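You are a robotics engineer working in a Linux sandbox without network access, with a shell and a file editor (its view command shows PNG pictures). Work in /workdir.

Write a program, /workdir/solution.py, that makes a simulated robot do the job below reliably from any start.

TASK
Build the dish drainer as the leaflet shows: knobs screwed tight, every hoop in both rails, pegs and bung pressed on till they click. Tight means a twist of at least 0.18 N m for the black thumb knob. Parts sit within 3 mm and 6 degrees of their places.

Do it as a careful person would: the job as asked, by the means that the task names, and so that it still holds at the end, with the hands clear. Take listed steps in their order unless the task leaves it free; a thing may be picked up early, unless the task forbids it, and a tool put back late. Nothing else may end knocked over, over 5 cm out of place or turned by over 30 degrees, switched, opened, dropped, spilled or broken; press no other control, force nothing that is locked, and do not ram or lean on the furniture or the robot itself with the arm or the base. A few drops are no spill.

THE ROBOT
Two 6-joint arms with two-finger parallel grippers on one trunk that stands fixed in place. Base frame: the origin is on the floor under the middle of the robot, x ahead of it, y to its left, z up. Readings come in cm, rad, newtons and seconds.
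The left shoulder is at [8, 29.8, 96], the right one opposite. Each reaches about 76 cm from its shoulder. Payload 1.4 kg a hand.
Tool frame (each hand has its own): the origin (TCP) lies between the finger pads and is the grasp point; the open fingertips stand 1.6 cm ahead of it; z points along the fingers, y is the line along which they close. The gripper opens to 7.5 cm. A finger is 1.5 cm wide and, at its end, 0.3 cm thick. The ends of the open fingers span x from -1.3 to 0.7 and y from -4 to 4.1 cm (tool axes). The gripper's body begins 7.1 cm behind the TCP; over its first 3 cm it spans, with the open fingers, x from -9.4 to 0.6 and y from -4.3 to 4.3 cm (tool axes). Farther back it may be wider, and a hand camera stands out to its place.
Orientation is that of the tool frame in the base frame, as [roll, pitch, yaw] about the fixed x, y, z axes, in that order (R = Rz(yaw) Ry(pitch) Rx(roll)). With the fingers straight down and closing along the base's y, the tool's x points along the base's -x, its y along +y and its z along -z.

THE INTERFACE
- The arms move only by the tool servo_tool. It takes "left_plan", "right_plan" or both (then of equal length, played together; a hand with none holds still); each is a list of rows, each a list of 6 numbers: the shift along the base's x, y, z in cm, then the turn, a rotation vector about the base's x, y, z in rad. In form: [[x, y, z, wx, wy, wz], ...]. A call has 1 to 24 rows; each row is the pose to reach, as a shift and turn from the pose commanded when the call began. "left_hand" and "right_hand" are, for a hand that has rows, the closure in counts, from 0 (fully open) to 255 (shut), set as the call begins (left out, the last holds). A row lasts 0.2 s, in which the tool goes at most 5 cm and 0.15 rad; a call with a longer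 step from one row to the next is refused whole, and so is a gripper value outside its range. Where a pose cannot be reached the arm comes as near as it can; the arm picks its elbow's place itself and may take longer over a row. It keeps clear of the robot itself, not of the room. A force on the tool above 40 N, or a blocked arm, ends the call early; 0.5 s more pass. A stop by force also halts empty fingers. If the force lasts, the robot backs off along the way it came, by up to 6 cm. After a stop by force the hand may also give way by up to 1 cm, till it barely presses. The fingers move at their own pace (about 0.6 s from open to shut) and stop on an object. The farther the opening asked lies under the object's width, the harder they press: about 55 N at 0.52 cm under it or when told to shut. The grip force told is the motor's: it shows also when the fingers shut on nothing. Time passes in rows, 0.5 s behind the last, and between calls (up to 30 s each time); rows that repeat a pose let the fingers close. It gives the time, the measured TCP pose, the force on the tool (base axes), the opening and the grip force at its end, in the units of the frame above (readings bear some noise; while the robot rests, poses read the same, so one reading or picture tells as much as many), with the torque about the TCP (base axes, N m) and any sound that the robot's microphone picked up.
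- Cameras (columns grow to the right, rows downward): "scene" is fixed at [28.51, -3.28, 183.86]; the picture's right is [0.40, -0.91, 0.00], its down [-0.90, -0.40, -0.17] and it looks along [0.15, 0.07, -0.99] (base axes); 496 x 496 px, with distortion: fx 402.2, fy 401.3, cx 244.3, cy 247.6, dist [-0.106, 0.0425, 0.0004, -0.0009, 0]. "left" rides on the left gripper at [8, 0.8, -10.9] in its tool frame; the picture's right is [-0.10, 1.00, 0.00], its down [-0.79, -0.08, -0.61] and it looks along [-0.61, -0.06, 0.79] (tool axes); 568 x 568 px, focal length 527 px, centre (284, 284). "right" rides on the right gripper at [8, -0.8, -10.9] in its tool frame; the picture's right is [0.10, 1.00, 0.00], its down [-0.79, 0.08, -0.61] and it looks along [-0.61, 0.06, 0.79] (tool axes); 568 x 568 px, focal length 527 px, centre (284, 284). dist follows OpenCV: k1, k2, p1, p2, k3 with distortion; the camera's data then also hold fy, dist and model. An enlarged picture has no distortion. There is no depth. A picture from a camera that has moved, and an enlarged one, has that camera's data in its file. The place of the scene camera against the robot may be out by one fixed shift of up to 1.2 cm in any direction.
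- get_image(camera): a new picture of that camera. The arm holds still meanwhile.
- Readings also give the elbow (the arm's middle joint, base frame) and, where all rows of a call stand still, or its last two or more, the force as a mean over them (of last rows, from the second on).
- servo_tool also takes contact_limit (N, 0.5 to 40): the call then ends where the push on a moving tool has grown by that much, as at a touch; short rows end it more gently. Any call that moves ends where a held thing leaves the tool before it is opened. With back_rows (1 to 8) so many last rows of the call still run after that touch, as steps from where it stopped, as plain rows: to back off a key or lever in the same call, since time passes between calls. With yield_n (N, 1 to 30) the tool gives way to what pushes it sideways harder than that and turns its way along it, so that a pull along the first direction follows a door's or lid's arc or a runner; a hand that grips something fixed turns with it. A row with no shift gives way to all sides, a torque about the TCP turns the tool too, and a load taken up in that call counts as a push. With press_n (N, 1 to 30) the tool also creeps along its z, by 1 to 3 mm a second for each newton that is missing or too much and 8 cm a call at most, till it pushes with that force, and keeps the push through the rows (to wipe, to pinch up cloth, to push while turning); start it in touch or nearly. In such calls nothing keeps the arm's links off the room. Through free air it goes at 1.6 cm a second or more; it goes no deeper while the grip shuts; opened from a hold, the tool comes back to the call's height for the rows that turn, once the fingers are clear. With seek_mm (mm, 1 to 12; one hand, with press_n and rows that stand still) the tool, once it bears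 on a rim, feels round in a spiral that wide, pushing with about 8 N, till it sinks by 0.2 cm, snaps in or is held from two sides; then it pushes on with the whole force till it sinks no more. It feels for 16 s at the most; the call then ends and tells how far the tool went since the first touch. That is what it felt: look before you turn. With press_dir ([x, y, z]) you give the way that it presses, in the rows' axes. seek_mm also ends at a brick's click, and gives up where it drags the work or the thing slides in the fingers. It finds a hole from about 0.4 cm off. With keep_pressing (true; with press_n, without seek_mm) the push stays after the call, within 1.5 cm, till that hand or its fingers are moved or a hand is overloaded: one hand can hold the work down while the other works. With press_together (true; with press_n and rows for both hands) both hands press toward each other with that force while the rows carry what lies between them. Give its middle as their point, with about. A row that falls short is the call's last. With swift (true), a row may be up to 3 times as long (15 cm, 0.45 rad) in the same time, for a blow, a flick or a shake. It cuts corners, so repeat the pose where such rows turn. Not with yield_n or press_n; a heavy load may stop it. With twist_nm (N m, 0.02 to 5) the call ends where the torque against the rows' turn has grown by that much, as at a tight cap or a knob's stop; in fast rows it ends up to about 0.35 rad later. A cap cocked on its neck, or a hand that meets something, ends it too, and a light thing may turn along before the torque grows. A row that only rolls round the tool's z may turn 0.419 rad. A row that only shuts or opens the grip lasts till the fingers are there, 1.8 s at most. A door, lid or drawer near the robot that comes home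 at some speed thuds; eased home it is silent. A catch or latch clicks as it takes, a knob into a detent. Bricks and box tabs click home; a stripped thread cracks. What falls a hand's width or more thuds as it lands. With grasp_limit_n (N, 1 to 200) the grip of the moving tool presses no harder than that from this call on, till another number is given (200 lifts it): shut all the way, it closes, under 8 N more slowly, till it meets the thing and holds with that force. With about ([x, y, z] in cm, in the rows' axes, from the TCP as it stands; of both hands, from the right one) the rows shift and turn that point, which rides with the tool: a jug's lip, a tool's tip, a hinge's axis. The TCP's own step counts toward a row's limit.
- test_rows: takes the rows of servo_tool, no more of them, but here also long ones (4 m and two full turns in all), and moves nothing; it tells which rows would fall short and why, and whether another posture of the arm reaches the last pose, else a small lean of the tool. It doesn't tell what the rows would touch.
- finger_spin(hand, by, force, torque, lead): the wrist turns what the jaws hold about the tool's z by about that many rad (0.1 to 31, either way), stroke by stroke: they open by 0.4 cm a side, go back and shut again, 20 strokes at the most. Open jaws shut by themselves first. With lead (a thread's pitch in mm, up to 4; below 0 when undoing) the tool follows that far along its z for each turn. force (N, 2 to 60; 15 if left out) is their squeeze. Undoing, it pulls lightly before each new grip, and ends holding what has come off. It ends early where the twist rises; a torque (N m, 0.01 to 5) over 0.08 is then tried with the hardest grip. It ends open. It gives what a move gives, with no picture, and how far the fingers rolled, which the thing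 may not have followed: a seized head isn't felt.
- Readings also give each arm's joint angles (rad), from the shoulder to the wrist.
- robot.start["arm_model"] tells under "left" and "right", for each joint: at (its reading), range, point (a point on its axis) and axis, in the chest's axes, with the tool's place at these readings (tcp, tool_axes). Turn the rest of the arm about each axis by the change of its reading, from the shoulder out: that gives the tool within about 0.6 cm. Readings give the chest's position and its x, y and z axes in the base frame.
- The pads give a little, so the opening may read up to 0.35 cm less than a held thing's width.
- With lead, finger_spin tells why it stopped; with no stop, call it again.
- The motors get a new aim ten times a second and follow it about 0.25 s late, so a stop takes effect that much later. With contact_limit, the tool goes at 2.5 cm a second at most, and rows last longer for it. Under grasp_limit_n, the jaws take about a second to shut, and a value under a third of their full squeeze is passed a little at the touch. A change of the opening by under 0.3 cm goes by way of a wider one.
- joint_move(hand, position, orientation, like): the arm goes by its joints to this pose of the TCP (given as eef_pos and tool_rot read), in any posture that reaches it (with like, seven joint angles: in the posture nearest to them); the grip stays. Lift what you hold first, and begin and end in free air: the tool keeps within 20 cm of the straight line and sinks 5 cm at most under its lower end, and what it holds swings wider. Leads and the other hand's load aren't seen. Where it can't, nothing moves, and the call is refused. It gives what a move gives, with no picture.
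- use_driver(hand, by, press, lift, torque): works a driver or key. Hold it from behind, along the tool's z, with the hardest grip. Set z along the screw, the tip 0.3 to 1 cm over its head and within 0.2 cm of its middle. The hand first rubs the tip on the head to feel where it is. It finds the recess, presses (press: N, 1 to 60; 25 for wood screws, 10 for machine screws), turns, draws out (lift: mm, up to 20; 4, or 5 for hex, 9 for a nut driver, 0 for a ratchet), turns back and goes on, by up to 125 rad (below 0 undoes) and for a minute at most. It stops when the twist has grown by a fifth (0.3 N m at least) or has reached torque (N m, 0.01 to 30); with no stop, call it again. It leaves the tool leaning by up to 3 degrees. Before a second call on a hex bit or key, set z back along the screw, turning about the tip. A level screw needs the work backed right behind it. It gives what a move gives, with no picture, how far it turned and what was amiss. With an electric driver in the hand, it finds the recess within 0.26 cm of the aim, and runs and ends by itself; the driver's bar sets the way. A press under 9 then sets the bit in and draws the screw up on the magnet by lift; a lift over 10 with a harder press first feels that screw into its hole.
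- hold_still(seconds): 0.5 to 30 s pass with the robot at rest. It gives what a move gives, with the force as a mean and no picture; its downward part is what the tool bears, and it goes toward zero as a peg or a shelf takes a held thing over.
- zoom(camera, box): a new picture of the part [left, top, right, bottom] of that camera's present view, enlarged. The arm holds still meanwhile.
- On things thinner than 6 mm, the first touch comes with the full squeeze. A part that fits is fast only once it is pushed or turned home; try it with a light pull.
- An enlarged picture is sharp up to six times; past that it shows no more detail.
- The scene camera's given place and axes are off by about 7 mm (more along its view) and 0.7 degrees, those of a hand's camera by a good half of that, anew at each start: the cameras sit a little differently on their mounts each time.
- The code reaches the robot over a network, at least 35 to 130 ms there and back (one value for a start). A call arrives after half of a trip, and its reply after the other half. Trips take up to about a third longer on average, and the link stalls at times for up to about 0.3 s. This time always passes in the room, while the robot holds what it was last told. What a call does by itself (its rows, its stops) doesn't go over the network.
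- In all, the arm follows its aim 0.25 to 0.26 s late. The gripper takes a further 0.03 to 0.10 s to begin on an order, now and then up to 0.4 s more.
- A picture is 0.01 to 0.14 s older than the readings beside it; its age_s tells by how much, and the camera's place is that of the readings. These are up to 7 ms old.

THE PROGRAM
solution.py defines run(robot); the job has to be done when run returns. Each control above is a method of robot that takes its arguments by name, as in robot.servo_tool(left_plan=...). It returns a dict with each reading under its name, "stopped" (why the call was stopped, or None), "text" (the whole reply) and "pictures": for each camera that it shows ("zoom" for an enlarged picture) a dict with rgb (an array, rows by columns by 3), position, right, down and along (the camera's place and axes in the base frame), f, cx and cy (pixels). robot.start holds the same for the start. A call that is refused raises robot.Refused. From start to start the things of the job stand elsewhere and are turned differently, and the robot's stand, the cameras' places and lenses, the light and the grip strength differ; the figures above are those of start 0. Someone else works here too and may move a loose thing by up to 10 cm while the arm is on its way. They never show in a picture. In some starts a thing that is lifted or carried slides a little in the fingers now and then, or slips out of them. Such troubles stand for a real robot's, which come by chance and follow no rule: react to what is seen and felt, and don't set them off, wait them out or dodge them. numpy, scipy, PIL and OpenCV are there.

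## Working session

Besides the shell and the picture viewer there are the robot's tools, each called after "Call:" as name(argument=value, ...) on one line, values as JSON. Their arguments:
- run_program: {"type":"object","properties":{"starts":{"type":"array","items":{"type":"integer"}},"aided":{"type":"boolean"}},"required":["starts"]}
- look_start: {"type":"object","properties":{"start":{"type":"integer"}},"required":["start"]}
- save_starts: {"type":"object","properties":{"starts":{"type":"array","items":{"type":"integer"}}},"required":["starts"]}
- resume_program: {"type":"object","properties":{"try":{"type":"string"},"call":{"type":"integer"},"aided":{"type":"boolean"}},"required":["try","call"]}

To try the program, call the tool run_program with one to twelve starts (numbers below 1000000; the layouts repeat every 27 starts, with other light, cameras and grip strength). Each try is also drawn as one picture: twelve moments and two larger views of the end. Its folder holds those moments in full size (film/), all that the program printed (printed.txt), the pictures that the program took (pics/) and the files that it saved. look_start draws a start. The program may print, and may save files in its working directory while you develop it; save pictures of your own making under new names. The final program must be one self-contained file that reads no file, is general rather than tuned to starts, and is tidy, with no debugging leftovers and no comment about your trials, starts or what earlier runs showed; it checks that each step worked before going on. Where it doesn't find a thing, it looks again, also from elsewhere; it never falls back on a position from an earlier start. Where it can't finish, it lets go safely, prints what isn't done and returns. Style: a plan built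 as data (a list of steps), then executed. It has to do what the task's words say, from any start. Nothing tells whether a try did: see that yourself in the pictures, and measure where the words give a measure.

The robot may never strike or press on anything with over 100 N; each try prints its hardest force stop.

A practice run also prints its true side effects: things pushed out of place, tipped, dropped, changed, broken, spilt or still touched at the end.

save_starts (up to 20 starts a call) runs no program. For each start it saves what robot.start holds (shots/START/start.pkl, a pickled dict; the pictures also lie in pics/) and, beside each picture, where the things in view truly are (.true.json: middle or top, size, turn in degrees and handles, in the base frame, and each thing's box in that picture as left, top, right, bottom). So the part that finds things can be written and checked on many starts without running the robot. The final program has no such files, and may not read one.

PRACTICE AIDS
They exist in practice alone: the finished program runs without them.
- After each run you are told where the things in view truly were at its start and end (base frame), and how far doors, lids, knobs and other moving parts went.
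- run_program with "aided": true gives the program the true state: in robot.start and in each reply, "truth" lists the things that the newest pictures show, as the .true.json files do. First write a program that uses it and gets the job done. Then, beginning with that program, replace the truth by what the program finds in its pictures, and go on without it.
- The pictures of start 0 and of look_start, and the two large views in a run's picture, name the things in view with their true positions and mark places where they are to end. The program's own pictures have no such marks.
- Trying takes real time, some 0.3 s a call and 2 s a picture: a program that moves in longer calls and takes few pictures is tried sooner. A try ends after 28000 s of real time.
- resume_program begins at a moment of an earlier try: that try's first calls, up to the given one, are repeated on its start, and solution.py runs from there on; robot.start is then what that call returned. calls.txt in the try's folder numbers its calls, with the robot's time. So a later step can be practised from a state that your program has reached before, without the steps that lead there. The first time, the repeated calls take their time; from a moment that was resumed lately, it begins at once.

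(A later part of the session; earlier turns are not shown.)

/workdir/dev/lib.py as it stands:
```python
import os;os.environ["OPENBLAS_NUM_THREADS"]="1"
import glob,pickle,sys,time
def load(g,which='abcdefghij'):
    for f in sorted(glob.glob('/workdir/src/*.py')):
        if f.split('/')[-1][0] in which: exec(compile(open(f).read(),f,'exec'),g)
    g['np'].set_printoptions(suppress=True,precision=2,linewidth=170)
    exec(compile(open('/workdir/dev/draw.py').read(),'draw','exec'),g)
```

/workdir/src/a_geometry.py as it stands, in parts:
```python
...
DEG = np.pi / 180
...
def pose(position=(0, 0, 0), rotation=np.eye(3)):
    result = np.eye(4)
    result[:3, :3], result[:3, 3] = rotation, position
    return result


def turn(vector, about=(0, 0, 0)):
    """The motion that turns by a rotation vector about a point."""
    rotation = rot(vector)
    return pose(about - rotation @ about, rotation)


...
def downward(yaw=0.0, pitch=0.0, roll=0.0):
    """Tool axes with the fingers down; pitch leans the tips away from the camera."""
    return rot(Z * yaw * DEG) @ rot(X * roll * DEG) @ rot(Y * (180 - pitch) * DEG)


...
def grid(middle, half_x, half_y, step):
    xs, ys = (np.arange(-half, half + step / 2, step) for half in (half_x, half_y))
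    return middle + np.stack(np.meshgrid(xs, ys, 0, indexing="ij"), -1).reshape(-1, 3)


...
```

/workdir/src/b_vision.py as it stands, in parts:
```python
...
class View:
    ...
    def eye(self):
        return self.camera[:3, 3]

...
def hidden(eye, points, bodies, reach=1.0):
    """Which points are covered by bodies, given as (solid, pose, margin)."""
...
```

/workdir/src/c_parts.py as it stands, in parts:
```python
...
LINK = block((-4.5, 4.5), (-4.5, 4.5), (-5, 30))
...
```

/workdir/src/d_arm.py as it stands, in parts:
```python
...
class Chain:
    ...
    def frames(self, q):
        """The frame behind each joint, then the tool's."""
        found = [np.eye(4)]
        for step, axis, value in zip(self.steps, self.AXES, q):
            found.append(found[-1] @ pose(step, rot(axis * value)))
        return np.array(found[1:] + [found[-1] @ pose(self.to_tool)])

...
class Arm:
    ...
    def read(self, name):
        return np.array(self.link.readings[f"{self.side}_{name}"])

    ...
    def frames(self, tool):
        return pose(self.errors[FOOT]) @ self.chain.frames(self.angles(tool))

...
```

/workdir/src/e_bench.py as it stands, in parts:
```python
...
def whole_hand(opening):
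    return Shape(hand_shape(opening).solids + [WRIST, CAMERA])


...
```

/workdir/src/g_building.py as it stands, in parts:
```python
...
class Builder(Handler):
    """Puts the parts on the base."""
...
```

```bash
cd /workdir; cat src/g_building.py; cat dev/harness.py; cat build.py; cat dev/ed.py
```

```text
# ---------------------------------------------------------------- building

# A seat is a part's place on the base. At entry above it the part meets its guides with
# its feet (points of the part); it is then laid down, screwed or clicked on.
Seat = namedtuple("Seat", "part pose entry fasten feet", defaults=([(0, 0, 0)],))
RAIL_TOP = FLOOR + 2.0
SEATS = (
    [Seat(RAIL, pose((x, 5.5, FLOOR), rot(Z * 90 * DEG)), STUD_TOP - FLOOR, "lay", [11.5 * X, -11.5 * X])
     for x in (5, -5)]
    + [Seat(KNOB, pose((*stud, RAIL_TOP)), STUD_TOP - RAIL_TOP, "screw") for stud in STUDS]
    + [Seat(BUNG, pose((*DRAIN, DRAIN_TOP - 0.86)), 0.86, "click")]
    + [Seat(HOOP, pose((0, 5.5 + y, FLOOR)), 2.0, "lay", [5 * X, -5 * X]) for y in HOOP_HOLES]
    + [Seat(CUP, pose((*RING, FLOOR)), RING_TOP - FLOOR, "lay")]
    + [Seat(DIVIDER, pose((*RING, FLOOR + 0.2)), 7.8, "lay")]
    + [Seat(PEG, pose((*pin, FLOOR)), PIN_TOP - FLOOR, "click") for pin in PINS]
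)
TURNING_GRIP = min(KNOB.grips, key=lambda grip: grip.cost)
KNOB_CLEARANCE = 0.4  # the hand turns a knob as if it stood this much higher, clear of the rail
TIGHT = 0.42  # N m as read, which includes the friction of the wrist
ASIDE = (0, 0, 0.15, -0.15, 0.3, -0.3)  # aims tried in turn along the line of sight, where a picture tells least
GIVE = 1 / 30  # cm per N that the hand yields without the readings showing it
STEEPEST = {"lay": 23, "screw": 0, "click": 15}  # the most pitch, in degrees, of a grip that mounts a part
SEATED = {"lay": 0.4, "screw": 0.25, "click": 0.25}  # the most that a seated part may seem to stand proud


def seated(seat, offset):
    return offset[2] < SEATED[seat.fasten] and abs(offset[5]) < 4 * DEG


class Builder(Handler):
    """Puts the parts on the base."""

    def find_bench(self):
        with self.keeping_high():
            self.call_on(None)
        self.find_base()
        self.find_mat()
        self.find_leaflet()

    def calibrate_arms(self):
        with self.keeping_high():
            for arm in self.arms:
                self.call_on(arm)
                self.calibrate(arm)
        shift = np.mean([arm.errors[FOOT] for arm in self.arms], axis=0)
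        self.furniture.update({name: Solid(solid.points + shift) for name, solid in TRUNK.items()})

    def plan_mount(self, thing, seat):
        place = self.base.pose @ seat.pose
        arms = [self.nearest_arm(place[:3, 3])] if seat.fasten == "screw" else self.arms
        grips = [grip for grip in seat.part.grips if abs(grip.pitch) <= STEEPEST[seat.fasten]]
        holds, ends = self.holds(thing, grips, arms), seat.part.alike(place)
        if thing.mounted and holds:
            return holds[0]._replace(end=min(ends, key=lambda end: norm(change(holds[0].start, end))))
        return self.plan_move(thing, holds, ends, seat.entry + 3)

    def relay_places(self, thing, seat):
        """Free places between the arms from which a thing could be mounted."""
        middle = min(apply(self.base.pose, np.outer(np.arange(-15, 16), Y)), key=lambda point: abs(point[1]))
        for ends in itertools.islice(self.free_places(thing, np.eye(3), middle, 18), 24):
            now, thing.pose = thing.pose, ends[0]
            move = self.plan_mount(thing, seat)
            thing.pose = now
            if move:
                yield ends

    def fetch(self, seat):
        """Picks up a part in a grip that can mount it, first putting it where that is possible."""
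        arm = self.nearest_arm((self.base.pose @ seat.pose)[:3, 3])
        for _ in range(8):
            thing = min(self.loose(seat.part), key=lambda thing: norm((thing.middle - arm.chain.foot)[:2]))
            if not self.locate(thing):
                continue
            if move := self.plan_mount(thing, seat):
                self.pick(thing, move)
                return move
            holds = [] if self.nearest_arm(thing.middle) is arm else self.holds(thing, seat.part.grips, self.arms)
            if not self.carry(thing, holds, self.relay_places(thing, seat)):
                self.shift(thing)
        raise Trouble(f"the {seat.part.name} cannot be gripped as it has to be")

    def above(self, arm, seat, height):
        """The tool's pose that holds the part so high above its seat."""
        return self.base.pose @ raised(seat.pose, height) @ inv(arm.hold)

    def standoff(self, arm, seat):
        """Where the feet of the held part are, seen from their places."""
        return apply(inv(self.base.pose @ seat.pose) @ arm.tool @ arm.hold, seat.feet) - seat.feet

    def sight(self, arm, seat, doubt=1.0):
        """Measures the held part and the base in one picture; returns the part's height."""
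        view = arm.look()
        if not self.check_hold(arm, view) and not arm.held.mounted:
            raise Trouble(f"the {seat.part.name} is not seen in the fingers")
        self.track_base(view, seat.pose[:3, 3], doubt)
        return self.standoff(arm, seat)[:, 2].max()

    def sink(self, arm, seat, height):
        """Lowers the part straight down toward a height; returns the height that it gets to."""
        arm.line(raised(arm.aim, (self.above(arm, seat, height) - arm.aim)[2, 3]), 0.3, rest=1)
        return self.standoff(arm, seat)[:, 2].max()

    def approach(self, arm, seat, aside):
        """Lowers the part to just over its guides, aiming off by what the soft arm lags sideways."""
        high, low = (self.above(arm, seat, seat.entry + height) for height in (2.2, 1.1))
        arm.play(between(arm.aim, high, 0.6) + between(high, low, 0.3), rest=3)
        self.sight(arm, seat)
        for height in (0.7, 0.3):
            lag = 0.8 * change(arm.tool, arm.aim) * [1, 1, 0, 0, 0, 1]
            tool = self.above(arm, seat, seat.entry + height) @ pose(aside * X)
            arm.line(changed(tool, np.clip(lag, -0.5, 0.5)), 0.2, rest=2)

    def enter(self, arm, seat):
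        """Tries to get the part onto its guides; tells whether it went."""
        if seat.fasten == "click":
            return self.snap(arm, 22, seek_mm=4) or self.sight(arm, seat) < seat.entry - 0.5
        if self.sink(arm, seat, seat.entry - 0.8) > seat.entry - 0.35:
            return False
        deeper = max(seat.entry - 1.6, 0)
        return (seat.fasten == "screw"
                or self.sink(arm, seat, deeper) + GIVE * arm.read("contact_force")[2] < deeper + 0.8)

    def insert(self, arm, seat):
        """Brings the held part over its seat and onto its guides."""
        if seat.fasten == "screw":
            seat = max(self.strokes(arm, seat), key=len)[0]
        self.travel(arm, self.above(arm, seat, seat.entry + 3))
        self.sight(arm, seat, 2.0)
        for aside in ASIDE:
            if norm(rotvec(arm.hold @ arm.grip.tool)) > 15 * DEG:
                raise Trouble(f"the {seat.part.name} has turned in the fingers")
            self.approach(arm, seat, aside)
            if self.enter(arm, seat):
                arm.held.mounted = True
                return
        raise Trouble(f"the {seat.part.name} does not go in")

    def lay(self, arm, seat):
        arm.line(self.above(arm, seat, -0.1), 0.3)
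        for force, options in ((3, {}), (8, {}), (10, {"seek_mm": 3})):
            arm.press(force, **options)
            if self.sight(arm, seat) < 0.2:
                return
        arm.held.mounted = False
        raise Trouble(f"the {seat.part.name} does not go down")

    def snap(self, arm, force, **options):
        """Presses; tells whether a click was heard."""
        self.link.heard = ""
        arm.press(force, **options)
        return "snap" in self.link.heard or "click" in self.link.heard

    def click(self, arm, seat):
        if "snap" in self.link.heard or "click" in self.link.heard:
            return
        if not (self.snap(arm, 30, rest=15) or self.sight(arm, seat) < 0.15):
            arm.held.mounted = False
            raise Trouble(f"the {seat.part.name} does not click")

    def strokes(self, arm, seat):
        """The clockwise rows of seats through which the hand can turn a knob."""
        rows, hand = [[]], whole_hand(5.4)
        for yaw in np.arange(0, 4 * np.pi, 0.14):
            turned = seat._replace(pose=seat.pose @ turn(-Z * yaw))
            tool = self.above(arm, turned, 0.2)
            if min(arm.room(tool), arm.room(raised(tool, 4))) > 0.06 and self.gap(hand, tool, [arm.held]) > 0.25:
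                rows[-1].append(turned)
            else:
                rows.append([])
        rows = [row for row in rows if len(row) >= 5]
        if not rows:
            raise Trouble("there is no room to turn the knob")
        return rows

    def present_stroke(self, arm, seat):
        def merit(row):
            return len(row) - 100 * min(norm(change(arm.aim, self.above(arm, each, 0))[3:]) for each in row)

        return max(self.strokes(arm, seat), key=merit)

    def seating(self, thing, seat, view):
        """How a part sits on its guides, as a shift and turn from its seat; None if it is not seen there."""
        self.track_base(view, seat.pose[:3, 3])
        thing.pose = self.base.pose @ seat.pose
        spread = (0.04, 0.04, 0.3, 0.7, 0.7, 8 if seat.part is DIVIDER else 0.5)
        fits = [fit(seat.part, raised(thing.pose, height), [view], spread, self.bodies(thing))
                for height in (0, min(seat.entry, 1.2) / 2)]
        found = fits[int(fits[1].support > fits[0].support + 0.03)]
        return change(np.eye(4), inv(thing.pose) @ found.pose) if found.support > 0.35 else None

    def regrip(self, arm, row):
        """Turns the open hand back along a row and takes the knob again; returns the knob's height."""
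        arm.set_opening(5.4)
        arm.play([self.above(arm, seat, KNOB_CLEARANCE) for seat in row[::2][::-1]], rest=3, swift=True)
        offset = self.seating(arm.held, row[0], arm.look())
        if offset is None:
            raise Trouble("the knob is not on its stud")
        if norm(self.standoff(arm, row[0]) - Z * KNOB_CLEARANCE) > 0.25:
            arm.line(self.above(arm, row[0], KNOB_CLEARANCE), rest=2)
        arm.set_opening(0)
        if not arm.gripping:
            raise Trouble("the fingers missed the knob")
        return offset[2]

    def ahead(self, arm, row, height):
        """The tool's poses along what is left of a row."""
        tools = [self.above(arm, seat, height) for seat in row]
        return tools[np.argmin([norm(change(arm.aim, tool)[3:]) for tool in tools]) + 1:]

    def tighten(self, arm, row):
        """Turns on by little until the knob is tight; tells whether the row sufficed."""
        for tool in self.ahead(arm, row, KNOB_CLEARANCE):
            arm.play([tool], rest=2)
            if arm.read("torque")[2] > TIGHT:
                return True
        return False

    def screw(self, arm, seat):
        """Turns a knob down stroke by stroke; each stroke draws the loose base back to where it stood."""
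        anchor = self.base.pose @ seat.pose
        arm.play(self.ahead(arm, self.present_stroke(arm, seat), 0.2)[:24], twist_nm=0.25)
        arm.grip, arm.hold = TURNING_GRIP, inv(TURNING_GRIP.tool)
        row = self.present_stroke(arm, seat)
        for _ in range(500 // len(row)):
            height = self.regrip(arm, row)
            drift = change(anchor, self.base.pose @ seat.pose)[:3] * [1, 1, 0]
            tools = [pose(-np.clip(drift, -0.4, 0.4)) @ tool for tool in self.ahead(arm, row, KNOB_CLEARANCE)]
            if height > 0.2:
                arm.play(tools[1::2], swift=True)
            elif arm.play(tools[:24], twist_nm=0.15) and self.tighten(arm, row):
                return
        raise Trouble("the knob does not get tight")

    def inspect(self, thing, seat, view=None):
        """The seating of a part that was left on its guides; a doubtful one is seen from more sides."""
        offsets = []
        for k in range(3):
            if k or not view:
                points = apply(thing.pose, seat.part.inner)
                view = self.close_view(points, 20 + seat.part.radius, self.bodies(thing), view)
            offset = self.seating(thing, seat, view)
            self.level_base()
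            if offset is not None:
                offsets.append(offset)
                if seated(seat, offset) or len(offsets) > 1:
                    break
        if not offsets:
            thing.mounted = thing.sure = False
            raise Trouble(f"the {seat.part.name} is not in its place")
        return offsets[-1]

    def occupant(self, seat):
        """The part that an earlier attempt left on a seat, if any."""
        place = (self.base.pose @ seat.pose)[:3, 3]
        return next((thing for thing in self.all_of(seat.part)
                     if thing.mounted and norm((thing.pose[:3, 3] - place)[:2]) < 1.4), None)

    def mount(self, seat):
        if thing := self.occupant(seat):
            offset = self.inspect(thing, seat)
            thing.pose = self.base.pose @ seat.pose @ pose(Z * offset[2], rot(Z * offset[5]))
            move = self.plan_mount(thing, seat)
            if not move:
                raise Trouble(f"the {seat.part.name} cannot be gripped again")
            self.grasp(thing, move)
        else:
            move = self.fetch(seat)
        arm, thing, seat = move.arm, move.arm.held, seat._replace(pose=inv(self.base.pose) @ move.end)
        self.link.heard = ""
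        if not thing.mounted:
            self.insert(arm, seat)
        getattr(self, seat.fasten)(arm, seat)
        self.let_go(arm)
        if not seated(seat, self.inspect(thing, seat, arm.look())):
            raise Trouble(f"the {seat.part.name} does not sit right")

    def lift_clear(self, arm):
        for _ in range(5):
            higher = (raised if arm.held else backed)(arm.tool, 2.5)
            if arm is self.at_work and self.arm_gap(arm, arm.tool) < 2.0 and arm.room(higher) > 0.02:
                arm.line(higher, 0.6)

    def stow(self, arm):
        """Puts what the hand holds on any free place."""
        thing, grip = arm.held, arm.grip._replace(tool=inv(arm.hold))
        for rest in thing.shape.rests:
            places = self.free_places(thing, rest[:3, :3], arm.chain.foot + 34 * X, 36)
            if thing.shape is HOOP:
                slots = [self.all_of(STAND)[0].pose @ slot for slot in STAND_SLOTS]
                places = itertools.chain(([slot] for slot in slots if self.vacant(HOOP, slot, thing)), places)
            for ends in itertools.islice(places, 20):
                _, end = self.reach(arm, thing, grip, [T for end in ends for T in thing.shape.alike(end)],
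                                    grip.width + 1.0, ignore=[thing])
                if end is not None:
                    return self.put_down(arm, end)
        self.put_down(arm, thing.origin)

    def free_hands(self):
        """Gets the hands empty and clear."""
        for arm in self.arms:
            if arm.held and (arm.held.mounted or not arm.gripping):
                if not arm.held.mounted:
                    T = arm.tool @ arm.hold
                    arm.held.pose, arm.held.sure = raised(T, -self.floor_gap(arm.held.shape, T)), False
                arm.held = None
            if not arm.held and arm.read("grasp_force") > 3:
                arm.set_opening(min(arm.opening + 1.0, OPEN))
            self.lift_clear(arm)
            if arm.held:
                self.stow(arm)

    def recover(self):
        """Finds out how things stand after a failed attempt."""
        self.free_hands()
        if self.all_of(STAND):
            with self.keeping_high():
                self.check_base()
            self.take_inventory()

    def withdraw(self):
        self.free_hands()
        self.call_on(None)

    def attempt(self, step):
        """Carries out a step, trying again after a trouble; tells whether it is done."""
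        for tries in range(5):
            try:
                if tries:
                    self.recover()
                step.action(self, *step.arguments)
                return True
            except Trouble as trouble:
                print(f"{step.name}: {trouble}")
        return False


# ---------------------------------------------------------------- the plan

Step = namedtuple("Step", "name action arguments", defaults=((),))
WITHDRAW = Step("take the hands away", Builder.withdraw)
PLAN = [
    Step("find the base and the table", Builder.find_bench),
    Step("calibrate the arms", Builder.calibrate_arms),
    Step("find the parts", Builder.take_inventory),
    Step("bring the base within reach", Builder.bring_base_near),
    *(Step(f"mount {part.name} {number}", Builder.mount, (seat,))
      for part, seats in itertools.groupby(SEATS, key=lambda seat: seat.part)
      for number, seat in enumerate(seats, 1)),
    WITHDRAW,
]


def run(robot):
    builder = Builder(robot)
    for done, step in enumerate(PLAN):
        if not builder.attempt(step):
            builder.attempt(WITHDRAW)
            print("Not done:", ", ".join(step.name for step in PLAN[done:-1] or [step]))
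            return
    print("The dish drainer is built.")

# ================= DEV HARNESS
import pickle as _pk, sys as _sys, time as _time, traceback as _tb
np.set_printoptions(suppress=True,precision=2,linewidth=200)
_D=dict(views=[],fits=[],calls=0,pics=0,log=open('log.txt','w'),moves=[],t=0)
def say(*a): print(f"[{_D['calls']} p{_D['pics']-1} {_D['t']:.0f}s]",*a,file=_D['log'],flush=True)
def _six(v): return np.asarray(v)*[1,1,1,57.3,57.3,57.3]
_call=Link.call
class _Over(Exception): pass
_T0=_time.time()
def _c(self,name,**k):
    if _time.time()-_T0>globals().get('LIMIT',5000): raise _Over()
    try: r=_call(self,name,**k)
    except Trouble as e: say('REFUSED',e);raise
    if name=='joint_move' and (r['time_s']-_D['t']>1.6 or norm(np.subtract(k['position'],r[k['hand']+'_eef_pos']))>.25): say('JM',r['time_s']-_D['t'],np.subtract(r[k['hand']+'_eef_pos'],k['position']))
    _D['calls']+=1;_D['t']=r.get('time_s',_D['t'])
    for p in r.get('pictures',{}).values(): p['n']=_D['pics'];p['cam']=k.get('camera');_D['pics']+=1
    if r.get('truth') and r.get('pictures'): _D.setdefault('truth',[]).append((_D['calls'],_D['pics']-1,r['truth']))
    L=[l for l in r['text'].split('\n') if l and not l.startswith(('left_','right_','chest','time_s','stops so far')) and 'allow a turn' not in l]
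    if r['stopped'] or L and name not in('get_image','zoom'): say('REPLY',name,bool(r['stopped']),L)
    if 'left_eef_pos' in r: _D['moves'].append((_D['calls'],name,{a:b for a,b in k.items() if 'plan' not in a},{a:b for a,b in r.items() if a not in('pictures','text','truth')}))
    return r
Link.call=_c
_vinit=View.__init__
def _v(self,picture,camera,hidden_by=(),balance=1.):
    _vinit(self,picture,camera,hidden_by,balance);self.id=len(_D['views'])
    if 'n' not in picture: return
    _D['views'].append(dict({a:b for a,b in picture.items() if a!='rgb'},camera=camera,balance=balance,hidden=[(s.points if len(s.points)<60 else s.points[::3],T,m) for s,T,m in hidden_by]))
View.__init__=_v
_fit=fit
def _nm(shape): return getattr(shape,'name',None) or next((k for k,v in globals().items() if v is shape),type(shape).__name__)
def fit(shape,guess,views,spread,bodies=(),frame=None):
    f=_fit(shape,guess,views,spread,bodies,frame)
    _D['fits'].append(dict(shape=_nm(shape),guess=guess,views=[v.id for v in views],spread=spread,frame=frame,pose=f.pose,support=f.support,count=f.count,call=_D['calls'],by=_sys._getframe(1).f_code.co_name,info=f.information))
    say(f"  fit#{len(_D['fits'])-1} {_D['fits'][-1]['by']} {_nm(shape)} s={f.support:.2f} n={f.count} at {f.pose[:3,3]} d={_six(change(guess,f.pose))}")
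    return f
def _dump(): _pk.dump({k:_D[k] for k in _D if k!='log'},open('log.pkl','wb'))
def _fmt(a):
    if isinstance(a,Thing): return f"{_nm(a.shape)}@{a.pose[:3,3]} T{angle(a.pose[:3,2],Z)/DEG:.0f}"
    if isinstance(a,Arm): return a.side
    if isinstance(a,View): return f"v{a.id}"
    if isinstance(a,np.ndarray): return str(a[:3,3]) if a.shape==(4,4) else str(a) if a.size<7 else ''
    if isinstance(a,Move): return f"move({a.arm.side} c={a.cost:.1f} g={a.grip.cost:.2f} z0={(a.start@a.grip.tool)[:3,2]} to {a.end[:3,3]} x1={(a.end@a.grip.tool)[:3,0]})"
    if isinstance(a,(str,int,float)): return f"{a:.2f}" if isinstance(a,float) else str(a)
    return getattr(a,'name','')
def _wrap(cls,n):
    f=getattr(cls,n)
    def g(self,*a,**k):
        say(n.upper(),*map(_fmt,a))
        try: r=f(self,*a,**k)
        except Trouble as e:
            if not hasattr(e,'said'): e.said=1;say('TROUBLE in',n,e)
            raise
        if isinstance(r,np.ndarray): say('  ->',_six(r))
        elif isinstance(r,(float,bool,np.bool_)) and not(n=='examine' and r): say('  ->',_fmt(r) or r)
        return r
    setattr(cls,n,g)
for _n in 'survey examine grasp put_down let_go set_aside pull_base check_base recover inspect tighten stow regrip snap'.split(): _wrap(Builder,_n)
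def _around(n):
    f=getattr(Builder,n)
    def g(self,arm,seat,*a):
        if n=='enter': say('   ready',self.standoff(arm,seat).ravel())
        r=f(self,arm,seat,*a)
        say('  ',n,r if n=='enter' else '',self.standoff(arm,seat).ravel(),'hold',_six(change(inv(arm.grip.tool),arm.hold)),'F',arm.read('contact_force'),arm.read('torque')[2],self.link.heard);return r
    setattr(Builder,n,g)
for _n in('sight','enter'): _around(_n)
_aud=Builder.audit
def _au(self,view,*but):
    was={t:t.sure for t in self.things};r=_aud(self,view,*but)
    for t in was:
        if was[t]!=t.sure: say('AUDIT','sure' if t.sure else 'GONE',_fmt(t))
    return r
Builder.audit=_au
_att=Builder.attempt
def _a(self,step):
    say('=====',step.name);r=_att(self,step)
    if self.all_of(STAND) and not globals().get('MOCK'): checkpoint(self,step.name);_dump()
    elif not r and self.all_of(STAND): checkpoint(self);__import__('os').rename(f"cp_{_D['calls']}.pkl",'end.pkl')
    return r
Builder.attempt=_a
_play=Arm.play
def _p(self,*a,**k):
    r=_play(self,*a,**k)
    if _sys._getframe(1).f_code.co_name in('tighten','screw'): say('   turn',k,r,'M',self.read('torque'),'F',self.read('contact_force'),'lag',_six(change(self.order,self.reading))[5].round(1),'j6',self.read('joint angles')[6])
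    return r
Arm.play=_p
_SH={_nm(s):s for s in [BASE,*STOCK]}
def checkpoint(b,name=''):
    s={k:v for k,v in b.__dict__.items() if k not in('refuted','at_work','link','arms','things','base','furniture','mat','whole_scene')}
    w=b.whole_scene;th=lambda t:dict(t.__dict__,shape=_nm(t.shape))
    st={k:v for k,v in b.link.robot.start.items() if k!='pictures'};st['pictures']={c:dict(p,rgb=p['rgb'].shape) for c,p in b.link.robot.start['pictures'].items()}
    _pk.dump(dict(s=s,start=st,arms=[{k:v for k,v in a.__dict__.items() if k in('order','given_mount','errors','balance','friction')} for a in b.arms],things=[th(t) for t in b.things],furn={k:v.points for k,v in b.furniture.items()},mat=b.mat.points,whole=(w.f,w.centre,w.raw.shape,w.camera),calls=_D['calls']),open(f"cp_{_D['calls']}.pkl",'wb'));say('CHECKPOINT',_D['calls'],name)
def restore(cls,robot,data):
    import base64;c=_pk.loads(base64.b64decode(data));now=robot.start;st=c['start']
    for p in st['pictures'].values(): p['rgb']=np.zeros(p['rgb'],np.uint8)
    class R:
        start=st
        def __getattr__(s,n): return getattr(robot,n)
    b=cls(R());b.link.readings=now;b.__dict__.update(c['s']);b.things=[];_D['calls']=c['calls']
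    if 'left_eef_pos' not in now: b.link.call('hold_still',seconds=.5)
    for a,d in zip(b.arms,c['arms']): a.__dict__.update(d)
    for d in c['things']: t=Thing(None,None);t.sure=True;t.__dict__.update(d,shape=_SH[d['shape']]);b.things.append(t)
    b.mat_yaw=b.mat_yaw or 0.;b.base=b.things[0];b.furniture={k:Solid(v) for k,v in c['furn'].items()};b.mat=Solid(c['mat']);f,ce,sh,cam=c['whole']
    b.whole_scene=View(dict(rgb=np.zeros(sh,np.uint8),f=f,cx=ce[0]+.5,cy=ce[1]+.5),cam)
    return b
_run=run
def run(robot):
    global _T0;t=_T0=_time.time()
    try: _run(robot)
    except Exception: _tb.print_exc(file=_sys.stdout)
    finally: print('calls',_D['calls'],'pics',_D['pics'],'sim',_D['t'],'real',round(_time.time()-t),'cpu',round(_time.process_time()));_dump()
import glob,sys
s=''.join(open(f).read() for f in sorted(glob.glob('/workdir/src/*.py')))
if sys.argv[1:]!=['final']:
    import base64
    s+=''.join('\n'+(f'STATE={base64.b64encode(open(f,"rb").read())}' if f.endswith('.pkl') else open(f).read()) for f in sys.argv[1:])+open('/workdir/dev/harness.py').read()
open('/workdir/solution.py','w').write(s.rstrip()+'\n');compile(s,'s','exec')
def ed(f,*pairs):
    import glob
    p=glob.glob(f'/workdir/src/{f}_*.py')[0] if len(f)==1 else '/workdir/'+f;s=open(p).read()
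    for a,b in zip(pairs[::2],pairs[1::2]):
        if isinstance(a,tuple):
            i=s.index(a[0]);j=s.index(a[1],i+1) if a[1] else len(s);s=s[:i]+b+s[j:]
        else:
            assert s.count(a)==1,(s.count(a),a);s=s.replace(a,b)
    open(p,'w').write(s)
```

```bash
cd /workdir; cat dev/mock.py; cat dev/off.py dev/why.py dev/hoops.py dev/show.py; cat dev/l.sh dev/ml.sh; ls runs | tail -30; df -h /workdir | tail -1
```

```text
# python dev/mock.py layout[:seed] ...   offline check of the planning logic with oracle vision
import os;os.environ["OPENBLAS_NUM_THREADS"]="1"
import sys,glob,pickle,json,time
MOCK=True
for f in sorted(glob.glob('/workdir/src/*.py')): exec(compile(open(f).read(),f,'exec'))
cv2.setNumThreads(1)
W=None
def fit(shape,guess,views,spread,bodies=(),frame=None):
    key=BASE if isinstance(shape,Assembly) else shape
    sp=np.array(spread,float);best=None
    for t in W.things+W.fixed:
        if t.shape is key:
            mid=getattr(key,'middle',np.zeros(3))
            if norm(apply(t.pose,mid)-apply(guess,mid))>3*sp[:3].max()+.25: continue
            if getattr(key,'turns',0)==ROUND: T=pose(t.pose[:3,3],rot(swing(guess[:3,2],t.pose[:3,2]))@guess[:3,:3])
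            else: T=min(key.alike(t.pose) if isinstance(key,Part) else [t.pose],key=lambda T:norm(change(T,guess)[3:]))
            if norm(change(T,guess)[3:])<(3*sp[3:].max()+2)*DEG and angle(T[:3,2],guess[:3,2])<(3*sp[3:5].max()+3+(0 if abs(T[2,2])>.9 else 3*sp[5]))*DEG: best=T
    if best is None: return Fit(guess,np.eye(6),.1,50)
    n=len(shape.visible_edges(best,views[0],bodies)[0])
    return Fit(best,np.eye(6),.85 if n>=12 else 0,n)
def search(shape,view,stances,places,slack,keep=4):
    key=BASE if isinstance(shape,Assembly) else shape
    return [t.pose for t in W.things+W.fixed if t.shape is key and norm((places-apply(t.pose,getattr(key,'middle',np.zeros(3))))[:,:2],axis=1).min()<1.5 and abs(angle(t.pose[:3,2],Z)-angle(stances[0][:3,2],Z))<.5][:keep]
View.has_colour=lambda s,n,p:s.shows(p,0)
View.whitening=lambda s,p:np.ones(3)
Bench.calibrate=lambda s,a:None
class World:
    class Refused(Exception): pass
    def __init__(s,layout,seed):
        rng=s.rng=np.random.default_rng(seed*100+layout)
        s.start=pickle.load(open(f'/workdir/shots/{layout}/start.pkl','rb'));s.t=0;s.hits={}
        T=json.load(open(f'/workdir/shots/{layout}/pics/000_scene.true.json'))['things']
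        b=s.b=Handler(s);c=T[0]['centre']
        b.base=Thing(BASE,pose((*c[:2],74.7),rot(Z*(T[0]['yaw']+90)*DEG)));b.things=s.things=[b.base];b.table=74.
        mat=pose((c[0]-6,c[1]+MATY,74.7));b.mat=Solid(apply(mat,MAT.solids[0].points))
        s.fixed=[Thing(MAT,mat),Thing(LEAFLET,pose((c[0]+LEAF[0],c[1]+LEAF[1],74)))]
        b.furniture['leaflet']=Solid(apply(s.fixed[1].pose,LEAFLET.solids[0].points))
        st=Thing(STAND,pose((c[0]-5.7,c[1]+31,74.7),rot(Z*90*DEG)));s.things+=[st]+[Thing(HOOP,st.pose@k) for k in STAND_SLOTS]
        N={'beech rail':RAIL,'cutlery cup':CUP,'cutlery divider':DIVIDER,'black thumb knob':KNOB,'glass peg':PEG}
        for t in T[1:]:
            p=N.get(t['name'])
            if not p: continue
            tilt=t['tilt'];yaw=t['yaw'] if p is RAIL else rng.uniform(0,360)
            if 5<tilt<40 and p is not RAIL:
                d=(np.array(t['centre'])-mat[:3,3])[:2];k=np.argmax(abs(d)-[18.1,41.1]);yaw=[0,90][k]+180*(d[k]<0)
            R=rot(Z*yaw*DEG)@(p.rests[1][:3,:3] if p is DIVIDER and tilt>60 else rot((X if p is RAIL else Y)*tilt*DEG))
            P=pose((*t['centre'][:2],0))@p.standing(R);s.things.append(Thing(p,raised(P,-b.floor_gap(p,P))))
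        for p in(PEG,PEG,BUNG):
            while 1:
                at=np.array([c[0]+rng.uniform(-26,17),c[1]+rng.uniform(-52,-15),0]);k=0 if rng.random()<.7 else rng.integers(1,len(p.rests))
                P=pose(b.on_ground(at[None])[0],rot(Z*rng.uniform(0,7)))@p.rests[k]
                if b.gap(p,P)>2.2 and abs(b.floor_gap(p,P))<.01 and P[2,3]-p.rests[k][2,3]<75: s.things.append(Thing(p,P));break
        s.A={a.side:a for a in b.arms};s.open={k:7.5 for k in s.A};s.held={k:None for k in s.A}
    def pic(s,camera):
        p=dict(s.start['pictures'][camera])
        if camera!='scene':
            C=s.A[camera].order@s.A[camera].given_mount;p.update(position=C[:3,3],right=C[:3,0],down=C[:3,1],along=C[:3,2])
        return p
    def get_image(s,camera): s.t+=1;return dict(text='',stopped=None,pictures={camera:s.pic(camera)})
    def zoom(s,camera,box):
        p=s.pic(camera);k=len(p['rgb'])/(box[2]-box[0]);p.update(f=p['f']*k,cx=(p['cx']-box[0])*k,cy=(p['cy']-box[1])*k);s.t+=1
        return dict(text='',stopped=None,pictures={'zoom':p})
    def seat(s,t):
        for S in SEATS:
            if S.part is t.shape:
                r=inv(s.b.base.pose@S.pose)@t.pose
                if norm(r[:2,3])<.4 and r[2,3]<S.entry+.5: return S,r[2,3]
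        return None,0
    def joint_move(s,**k): return s.servo_tool()
    def servo_tool(s,**k):
        r=dict(text='',stopped=None,heard='');tq=0
        for side,a in s.A.items():
            rows=k.get(side+'_plan')
            if not rows: continue
            assert 1<=len(rows)<=24
            s.t+=.2*len(rows)+.7;h=k.get(side+'_hand')
            if h is not None:
                want=7.5*(1-h/255);H=s.held[side]
                if H and want>s.open[side]:
                    t=H[0];s.held[side]=None;S,z=s.seat(t)
                    if S:
                        t.mounted=True
                        if t.shape is KNOB: t.h=getattr(t,'h',.58)
                        t.pose=raised(t.pose,max(getattr(t,'h',0),0)-z)
                    elif t.shape is not BASE:
                        up=t.pose[2,:3];p=t.shape
                        best=min((A for rest in p.rests for A in p.alike(rest)),key=lambda A:angle(A[2,:3],up))
                        P=turn(swing(t.pose[:3,:3]@best[2,:3],Z),t.middle)@t.pose;g=s.b.floor_gap(p,P);t.pose=raised(P,-g)
                        if abs(g)>.7: say('MOCK drop',p.name,g)
                if not s.held[side]:
                    for t in s.things if want<s.open[side] else []:
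                        if norm(t.pose[:3,3]-a.order[:3,3])>t.shape.radius+2: continue
                        L=np.array([(0,y,z) for y in np.arange(-s.open[side]/2,s.open[side]/2,.02) for z in np.arange(-.5,1.6,.1)]);Q=apply(inv(t.pose)@a.order,L)
                        ins=np.min([q.distance(Q) for q in t.shape.solids],0)<0
                        if ins.any() and np.ptp(L[ins,1])>want: want=np.ptp(L[ins,1])-.03;s.held[side]=(t,inv(a.order)@t.pose)
                    s.open[side]=want
            o=a.order;prev=np.zeros(6);lim=3 if k.get('swift') else 1
            for row in rows:
                row=np.array(row);T=changed(o,row);d=change(a.order,T)
                assert norm(d[:3])<=5*lim and norm(d[3:])<=.15*lim+1e-6
                q=a.chain.angles(T)
                if norm(change(a.chain.tool(q),T))>.1 or a.chain.room(q)<0: r['text']='falls short';break
                a.order=T;H=s.held[side]
                if H:
                    t=H[0]
                    if t.shape is BASE: s.b.shift_base(T@H[1]);s.b.level_base()
                    elif t.mounted and t.shape is KNOB:
                        t.h+=d[5]/2/np.pi*.1;tq=.09+max(-t.h,0)*20*np.pi*.6
                        if tq>.09+k.get('twist_nm',9): r['stopped']='twist';break
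                    else: t.pose=T@H[1]
                if norm(d)>1e-3:
                    hand=whole_hand(round(s.open[side],1));ig=[H[0]] if H else []
                    g=min(s.b.gap(hand,T,ig,.3),s.b.floor_gap(hand,T)+.25,s.b.gap(WRIST_MOTORS,a.chain.frames(q)[3],ig,.3))
                    if g<0 and not(H and H[0].shape is BASE): say('MOCK HIT',side,round(g,2),T[:3,3]);s.hits[_D['calls']]=g
            if 'press_n' in k and s.held[side]:
                t=s.held[side][0];S,z=s.seat(t)
                if S:
                    a.order=raised(a.order,-z);t.pose=raised(t.pose,-z)
                    if S.fasten=='click': r['heard']='snap'
        for side,a in s.A.items():
            r.update({side+'_'+n:v for n,v in dict(eef_pos=a.order[:3,3],tool_rot=Rotation.from_matrix(a.order[:3,:3]).as_euler('xyz'),gripper_width=s.open[side],grasp_force=50*bool(s.held[side] or s.open[side]<.1),torque=[0,0,tq],contact_force=[0,0,0],**{'joint angles':[0]*7}).items()})
        return dict(r,time_s=s.t,**{k+'_joint angles':[0]*7 for k in s.A})
def _survey(b,near=None):
    b.call_on(None)
    for t in W.things[1:]:
        if not any(u.shape is t.shape and norm(u.middle-t.middle)<1.5 for u in b.things[1:]): b.things.append(Thing(t.shape,t.pose))
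MATY,LEAF=0,(21,0)
exec(open('/workdir/tmp/mockcfg.py').read())
if not os.environ.get('SURVEY'): Bench.survey=_survey
if not os.environ.get('SCREW'):
    def _screw(b,arm,seat):
        W.rows.append(len(b.present_stroke(arm,seat)));W.held[arm.side][0].h=0
    Builder.screw=_screw
def one(a):
    global W
    lay,seed=(list(map(int,a.split(':')))+[0])[:2]
    d=f'/workdir/tmp/mock/{lay}_{seed}';os.makedirs(d,exist_ok=True);os.chdir(d)
    exec(open('/workdir/dev/harness.py').read(),globals());W=World(lay,seed);W.rows=[];t=time.time()
    _A=Builder.recover
    def _r(b):
        W.rec=getattr(W,'rec',0)+1
        if W.rec>2: raise Trouble('')
        _A(b)
    Builder.recover=_r
    say('THINGS',*[_fmt(t) for t in W.things if t.shape in(PEG,BUNG)])
    import io,contextlib,traceback;o=io.StringIO()
    with contextlib.redirect_stdout(o):
        try: _run(W)
        except Exception: traceback.print_exc(file=o,limit=-3)
    _o=open('/workdir/dev/off.py').read();exec(_o[_o.index('def plot'):],globals());plot(W.b,path=d+'/end.png')
    log=open('log.txt').read();L=o.getvalue().strip().split('\n');L=[l[:110].split(',')[0] for i,l in enumerate(L) if l not in L[:i]]
    print(a,f"sim {W.t:.0f} cpu {time.time()-t:.0f} puts {log.count('PUT_DOWN')} hits {list(W.hits)[:5]} base {W.b.base.pose[:2,3]} rows {W.rows}",' | '.join(L),flush=True)
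if __name__=='__main__':
    from multiprocessing import Pool
    Pool(2,maxtasksperchild=1).map(one,sys.argv[1:],1)
# offline: b=offline('012_start9',130)
import sys;sys.path.insert(0,'/workdir/dev')
from lib import *
load(globals())
import base64,pickle as _pk
_h=open('/workdir/dev/harness.py').read()
_D={}
exec(_h[_h.index('def _nm'):_h.index('def fit(')]);exec(_h[_h.index('_SH='):_h.index('def checkpoint')]);exec(_h[_h.index('def restore'):_h.index('_run=run')])
def offline(name,n):
    R=Run(name);rd=[m[3] for m in R.D['moves'] if m[0]<=n][-1]
    class Rob:
        start=rd
        class Refused(Exception): pass
    b=restore(globals().get('Builder',Handler),Rob(),base64.b64encode(open(f'{R.dir}/cp_{n}.pkl','rb').read()))
    return b,R
def plot(b,extra=(),path='/workdir/tmp/a.png'):
    im=np.full((420,780,3),255,np.uint8);px=lambda P:np.c_[390-P[:,1]*6,(85-P[:,0])*6].astype(np.int32)
    def poly(P,c,t=1): cv2.polylines(im,[cv2.convexHull(px(P))],True,c,t)
    poly(b.mat.points,(255,150,100))
    for s in b.furniture.values(): poly(s.points,(150,150,150))
    for t in b.things:
        for s in t.shape.solids: poly(apply(t.pose,s.points),(0,0,0))
    for P in extra: poly(P,(0,0,255))
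    cv2.imwrite(path,im)
# why(b, thing): the reasons for which each grip fails
def why(b,thing,arms=None,grips=None):
    from collections import Counter
    part=thing.shape;gap=b.floor_gap(part,thing.pose)
    starts=part.alike(raised(thing.pose,-max(gap,-0.4) if gap<0.3 else 0))
    for arm in arms or b.arms:
        C=Counter();best={}
        for grip in grips or part.grips:
            hand=whole_hand(round(grip.width+1,1))
            for T in starts:
                tool=T@grip.tool
                if tool[2,2]>-.25: continue
                tests=[('room',lambda:arm.room(tool)-.06),('room up',lambda:arm.room(raised(tool,HOVER))-.06),('floor',lambda:b.floor_gap(hand,tool)-.1),('gap',lambda:b.gap(hand,tool,(),.3)-.25),('gap up',lambda:min(b.gap(hand,backed(tool,h),()) for h in (0,1.5,3,HOVER))-.25),('wrist',lambda:min(b.wrist_gap(arm,raised(tool,h)) for h in (0,HOVER))-1)]
                for n,f in tests:
                    v=f()
                    if v<=0: break
                else: n='ok'
                C[n]+=1
                if v>best.get(n,(-99,))[0]: best[n]=(round(v,2),grip.pitch,tool[:3,2].round(2),tool[:3,0].round(2))
        print(arm.side,dict(C))
        for k,v in best.items(): print('   ',k,v)

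def mocked(name):
    class Rob:
        start=_pk.load(open(f'/workdir/shots/{name.split("_")[0]}/start.pkl','rb'))
        class Refused(Exception): pass
    return restore(Builder,Rob(),base64.b64encode(open(f'/workdir/tmp/mock/{name}/end.pkl','rb').read()))
def desc(t): return f"{t.shape.name}@{t.middle.round(1)} z{t.pose[:3,2].round(2)}"
import pickle,numpy as np,sys,glob
for d in sorted(glob.glob(f'runs/{sys.argv[1]}*')):
    D=pickle.load(open(d+'/log.pkl','rb'));S={}
    for c,p,t in D.get('truth',[]):
        b=[x for x in t if x['name']=='drainer base']
        if not b: continue
        b=b[0];a=np.radians(b['yaw']+90);R=np.array([[np.cos(a),np.sin(a)],[-np.sin(a),np.cos(a)]])
        for x in t:
            if x['name']=='wire hoop' and abs(x['centre'][2]-80.4)<.15:
                q=R@(np.array(x['centre'][:2])-b['centre'][:2])
                k=round((q[1]+2)/3)
                if 0<=k<6 and abs(q[0])<1:
                    v=x['tilt']*np.sign(q[1]+2-3*k) if x['tilt']>1 else x['tilt']
                    L=S.setdefault(k,[])
                    if not L or L[-1][1]!=v: L.append((c,v))
    print(d[-7:],' | '.join(' '.join(f'{c}:{v:.0f}' for c,v in S[k]) for k in sorted(S)))
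# show.py run cols size pic[:fit,fit] ...
exec(open('/workdir/dev/off.py').read())
R=Run(sys.argv[1]);ims=[];n=int(sys.argv[3])
SH=dict(_SH,Assembly=Assembly([(BASE,np.eye(4))]+[(RAIL,s.pose) for s in SEATS[:2]]),MAT=MAT,LEAFLET=LEAFLET)
for a in sys.argv[4:]:
    p,*fs=a.replace(':',',').split(',');crop=p.endswith('c');p=p.rstrip('c')
    v=R.pic(int(p));it=[(SH[R.fits[int(k)]['shape']],R.fits[int(k)]['pose'],c) for k,c in zip(fs,[(255,0,0),(0,255,0),(255,0,255)])]
    ims.append(cv2.resize(overlay(v,it,text=a,scale=3 if crop else 1,crop=crop and n),(n,n),interpolation=cv2.INTER_AREA))
sheet(ims,int(sys.argv[2]))
#!/bin/bash
# l.sh run from to [width]: log without any fits
grep -v "fit#\|False .'stops so far[^']*'\]\|LET_GO\|PUT_DOWN\|SNAP\|CHECKPOINT" /workdir/runs/$1/log.txt | awk -v a=${2:-0} -v b=${3:-99999} '{n=substr($1,2)+0; if(n>=a&&n<=b)print}' | tr -s ' ' | sed 's/^\[\([0-9]*\) \(p[0-9]*\) [0-9]*s\]/\1 \2/; s/\[ /[/g; s/ \]/]/g; s/; the commanded pose is now the measured one//' | cut -c1-${4:-170}
#!/bin/bash
grep -v "fit#\|LET_GO\|sight\|ready\|enter\| -> \|INSPECT\|CHECK_BASE\|PUT_DOWN" /workdir/tmp/mock/$1/log.txt | sed -n "/$2/,\$p" | head -$3 | tr -s ' '| sed 's/\[\([0-9]*\) p[0-9]* [0-9]*s\]/\1/' | cut -c1-170; echo
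024_start6
024_start7
024_start8
025_start0
026_start0
027_start0
028_start28
028_start29
028_start30
028_start31
028_start33
028_start34
028_start35
028_start37
028_start38
028_start4
028_start40
028_start43
029_start55
029_start56
029_start57
029_start59
029_start60
029_start61
029_start62
029_start64
029_start65
029_start67
029_start69
029_start70
/dev/vda        252G  5.2G   76G   7% /
```

```bash
cd /workdir; cat > tmp/t1.py <<'E'
exec(open('/workdir/dev/off.py').read())
import glob,os
for d in sorted(glob.glob('shots/*'),key=lambda d:int(d.split('/')[1])):
    class Rob:
        start=_pk.load(open(d+'/start.pkl','rb'))
        class Refused(Exception): pass
    b=Builder(Rob());eye=np.array(Rob.start['pictures']['scene']['position'])
    cells=grid(np.array([55,3,75.]),15,28,3)
    out=[]
    for arm in b.arms:
        r=[]
        for h in (0,35,70,105):
            s=np.sign(arm.chain.foot[1])
            tool=turn(Z*s*h*DEG,arm.chain.foot)@pose(arm.chain.foot+[16,0,8],downward(0,20))
            bodies=whole_hand(7.5).bodies(tool,2.)+[(LINK,T,1.) for T in arm.frames(tool)[1:3]]
            r.append(round(hidden(eye,cells,bodies).mean(),2))
        out.append(r)
    if max(out[0]+out[1])>0.0: print(d,eye.round(),*[' '.join(map(str,r))+' |' for r in out])
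print(np.degrees(b.arms[0].chain.limits))
E
python tmp/t1.py; grep -n "refind_base" runs/029_start57/log.txt | cut -c1-170 | tail -24
```

```text
shots/2 [ -2.   9. 214.] 0.02 0.0 0.0 0.0 | 0.0 0.0 0.0 0.0 |
shots/6 [ -3. 104. 126.] 0.0 0.02 0.02 0.0 | 0.0 0.0 0.0 0.0 |
shots/12 [ -2.  13. 211.] 0.03 0.0 0.0 0.0 | 0.0 0.0 0.0 0.0 |
shots/85 [  2.   3. 179.] 0.01 0.0 0.0 0.0 | 0.0 0.0 0.0 0.0 |
shots/90 [  5.  11. 217.] 0.01 0.0 0.0 0.0 | 0.0 0.0 0.0 0.0 |
shots/93 [  1.   3. 213.] 0.01 0.0 0.0 0.0 | 0.0 0.0 0.0 0.0 |
shots/108 [ 20.  79. 141.] 0.06 0.08 0.0 0.0 | 0.0 0.0 0.0 0.0 |
[[-173.    148.  ]
 [ -88.02  117.98]
 [  17.19  161.23]
 [ -74.22  101.78]
 [ -88.     88.  ]
 [-118.    118.  ]]
4606:[1227 p293 2360s]   fit#4111 refind_base Assembly s=0.32 n=256 at [42.18  0.84 73.94] d=[-0.13  0.26 -0.09 -0.03 -0.01 -0.26]
4607:[1227 p293 2360s]   fit#4112 refind_base Assembly s=0.23 n=302 at [42.21 -2.14 73.95] d=[-0.1  -0.32 -0.08 -0.05 -0.03 -0.07]
4608:[1227 p293 2360s]   fit#4113 refind_base Assembly s=0.46 n=184 at [42.18  3.91 73.9 ] d=[-0.13  0.33 -0.13  0.02 -0.02 -0.33]
4609:[1227 p293 2360s]   fit#4114 refind_base Assembly s=0.43 n=165 at [42.19  6.79 73.97] d=[-0.12 -0.39 -0.06 -0.09  0.01 -0.35]
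4669:[1258 p300 2414s]   fit#4166 refind_base Assembly s=0.52 n=243 at [42.23  9.9  73.92] d=[-0.07  0.08 -0.11  0.05 -0.03  0.3 ]
4670:[1258 p300 2414s]   fit#4167 refind_base Assembly s=0.25 n=202 at [42.25 14.97 74.08] d=[-0.05  0.35  0.05 -0.03 -0.   -1.29]
4671:[1258 p300 2414s]   fit#4168 refind_base Assembly s=0.16 n=299 at [43.64 10.96 74.08] d=[-0.46 -0.06  0.05 -0.01 -0.01  1.38]
4672:[1258 p300 2414s]   fit#4169 refind_base Assembly s=0.23 n=335 at [43.82  9.19 74.04] d=[-0.28  0.57  0.01  0.07 -0.02  0.7 ]
4694:[1268 p304 2438s]   fit#4187 refind_base Assembly s=0.24 n=292 at [42.23 -2.49 74.  ] d=[-0.66 -0.5  -0.03 -0.14  0.   -2.15]
4695:[1268 p304 2438s]   fit#4188 refind_base Assembly s=0.31 n=241 at [42.23  0.6  73.94] d=[-0.66  0.19 -0.09  0.02 -0.01 -2.26]
4696:[1268 p304 2438s]   fit#4189 refind_base Assembly s=0.41 n=188 at [42.23  3.52 73.95] d=[-0.05 -0.49 -0.08 -0.03  0.03 -0.36]
4697:[1268 p304 2438s]   fit#4190 refind_base Assembly s=0.13 n=362 at [40.29 -2.2  74.04] d=[-0.2  -0.21  0.01  0.02  0.04 -0.85]
4698:[1270 p305 2442s]   fit#4191 refind_base Assembly s=0.75 n=281 at [42.19 10.1  74.06] d=[-0.1   0.09  0.03 -0.02 -0.03  0.11]
4699:[1270 p305 2442s]   fit#4192 refind_base Assembly s=0.39 n=406 at [42.19  7.37 74.02] d=[-0.1  -0.24 -0.01  0.02 -0.04 -1.79]
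4700:[1270 p305 2442s]   fit#4193 refind_base Assembly s=0.37 n=349 at [42.19 15.87 74.03] d=[-0.1  -0.14  0.01  0.01 -0.   -1.79]
4701:[1270 p305 2442s]   fit#4194 refind_base Assembly s=0.17 n=371 at [42.59 12.77 74.  ] d=[-0.29 -0.24 -0.03  0.    0.   -2.24]
4702:[1272 p306 2446s]   fit#4195 refind_base Assembly s=0.79 n=301 at [42.2   9.94 73.99] d=[ 0.   -0.16 -0.04 -0.26  0.06  0.11]
4703:[1272 p306 2446s]   fit#4196 refind_base Assembly s=0.39 n=390 at [42.26  4.17 73.95] d=[ 0.06  0.07 -0.07 -0.15 -0.    0.16]
4704:[1272 p306 2446s]   fit#4197 refind_base Assembly s=0.29 n=510 at [42.28  0.93 73.96] d=[-0.51 -0.17 -0.07 -0.09 -0.04 -1.79]
4705:[1272 p306 2446s]   fit#4198 refind_base Assembly s=0.36 n=419 at [42.25  6.99 73.93] d=[-0.54  0.49 -0.1  -0.05 -0.01 -3.82]
4988:[1318 p319 2541s]   fit#4467 refind_base Assembly s=0.41 n=372 at [42.25  4.15 73.9 ] d=[ 0.05  0.21 -0.13 -0.13 -0.07 -0.04]
4989:[1318 p319 2541s]   fit#4468 refind_base Assembly s=0.75 n=237 at [42.2   9.94 73.93] d=[ 0.01 -0.01 -0.1  -0.22 -0.    1.94]
4990:[1318 p319 2541s]   fit#4469 refind_base Assembly s=0.29 n=428 at [42.29  1.11 73.87] d=[ 0.09  0.17 -0.16 -0.08 -0.09 -0.08]
4991:[1318 p319 2541s]   fit#4470 refind_base Assembly s=0.17 n=406 at [42.57 -2.04 73.97] d=[-0.23  0.01 -0.06 -0.03  0.08 -2.42]
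```

```bash
cd /workdir; python - <<'E'
import pickle,glob,numpy as np
np.set_printoptions(suppress=True,precision=2,linewidth=200)
for d in sorted(glob.glob('runs/029*')):
    D=pickle.load(open(d+'/log.pkl','rb'));G={}
    for f in D['fits']:
        if f['by']=='refind_base': G.setdefault(f['call'],[]).append(f)
    print(d[-2:],' | '.join(f"{c}: "+' '.join(f"{f['support']:.2f}/{f['count']}" for f in sorted(F,key=lambda f:-f['support'])[:3:2]) for c,F in G.items()))
E
```

```text
55 283: 0.78/309 0.77/308 | 299: 0.83/310 0.69/313 | 315: 0.81/321 0.51/320 | 390: 0.81/343 0.23/344 | 444: 0.83/321 0.26/318 | 499: 0.81/345 0.25/323 | 568: 0.72/414 0.35/467 | 1116: 0.73/523 0.43/570
56 272: 0.56/411 0.22/424 | 295: 0.67/401 0.21/424 | 319: 0.70/401 0.22/443 | 348: 0.73/418 0.19/440 | 352: 0.67/419 0.21/437
57 192: 0.75/330 0.22/339 | 270: 0.74/351 0.65/350 | 311: 0.74/313 0.46/309 | 327: 0.74/317 0.41/318 | 343: 0.72/323 0.29/323 | 1227: 0.46/184 0.32/256 | 1258: 0.52/243 0.23/335 | 1268: 0.41/188 0.24/292 | 1270: 0.75/281 0.37/349 | 1272: 0.79/301 0.36/419 | 1318: 0.75/237 0.29/428
59 227: 0.63/449 0.25/446 | 283: 0.64/518 0.28/462 | 323: 0.59/543 0.24/547
60 272: 0.70/431 0.23/447 | 314: 0.52/290 0.29/294 | 331: 0.72/421 0.24/442
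61 169: 0.68/453 0.19/454 | 225: 0.71/456 0.22/455 | 241: 0.70/460 0.22/455 | 257: 0.71/455 0.22/442
62 254: 0.65/450 0.22/465 | 333: 0.66/665 0.18/655
64 211: 0.77/316 0.26/277 | 284: 0.78/308 0.51/309 | 300: 0.74/298 0.52/300
65 270: 0.68/445 0.21/427
67 205: 0.56/432 0.25/431 | 906: 0.57/350 0.25/314
69 187: 0.73/343 0.22/351
70 
```

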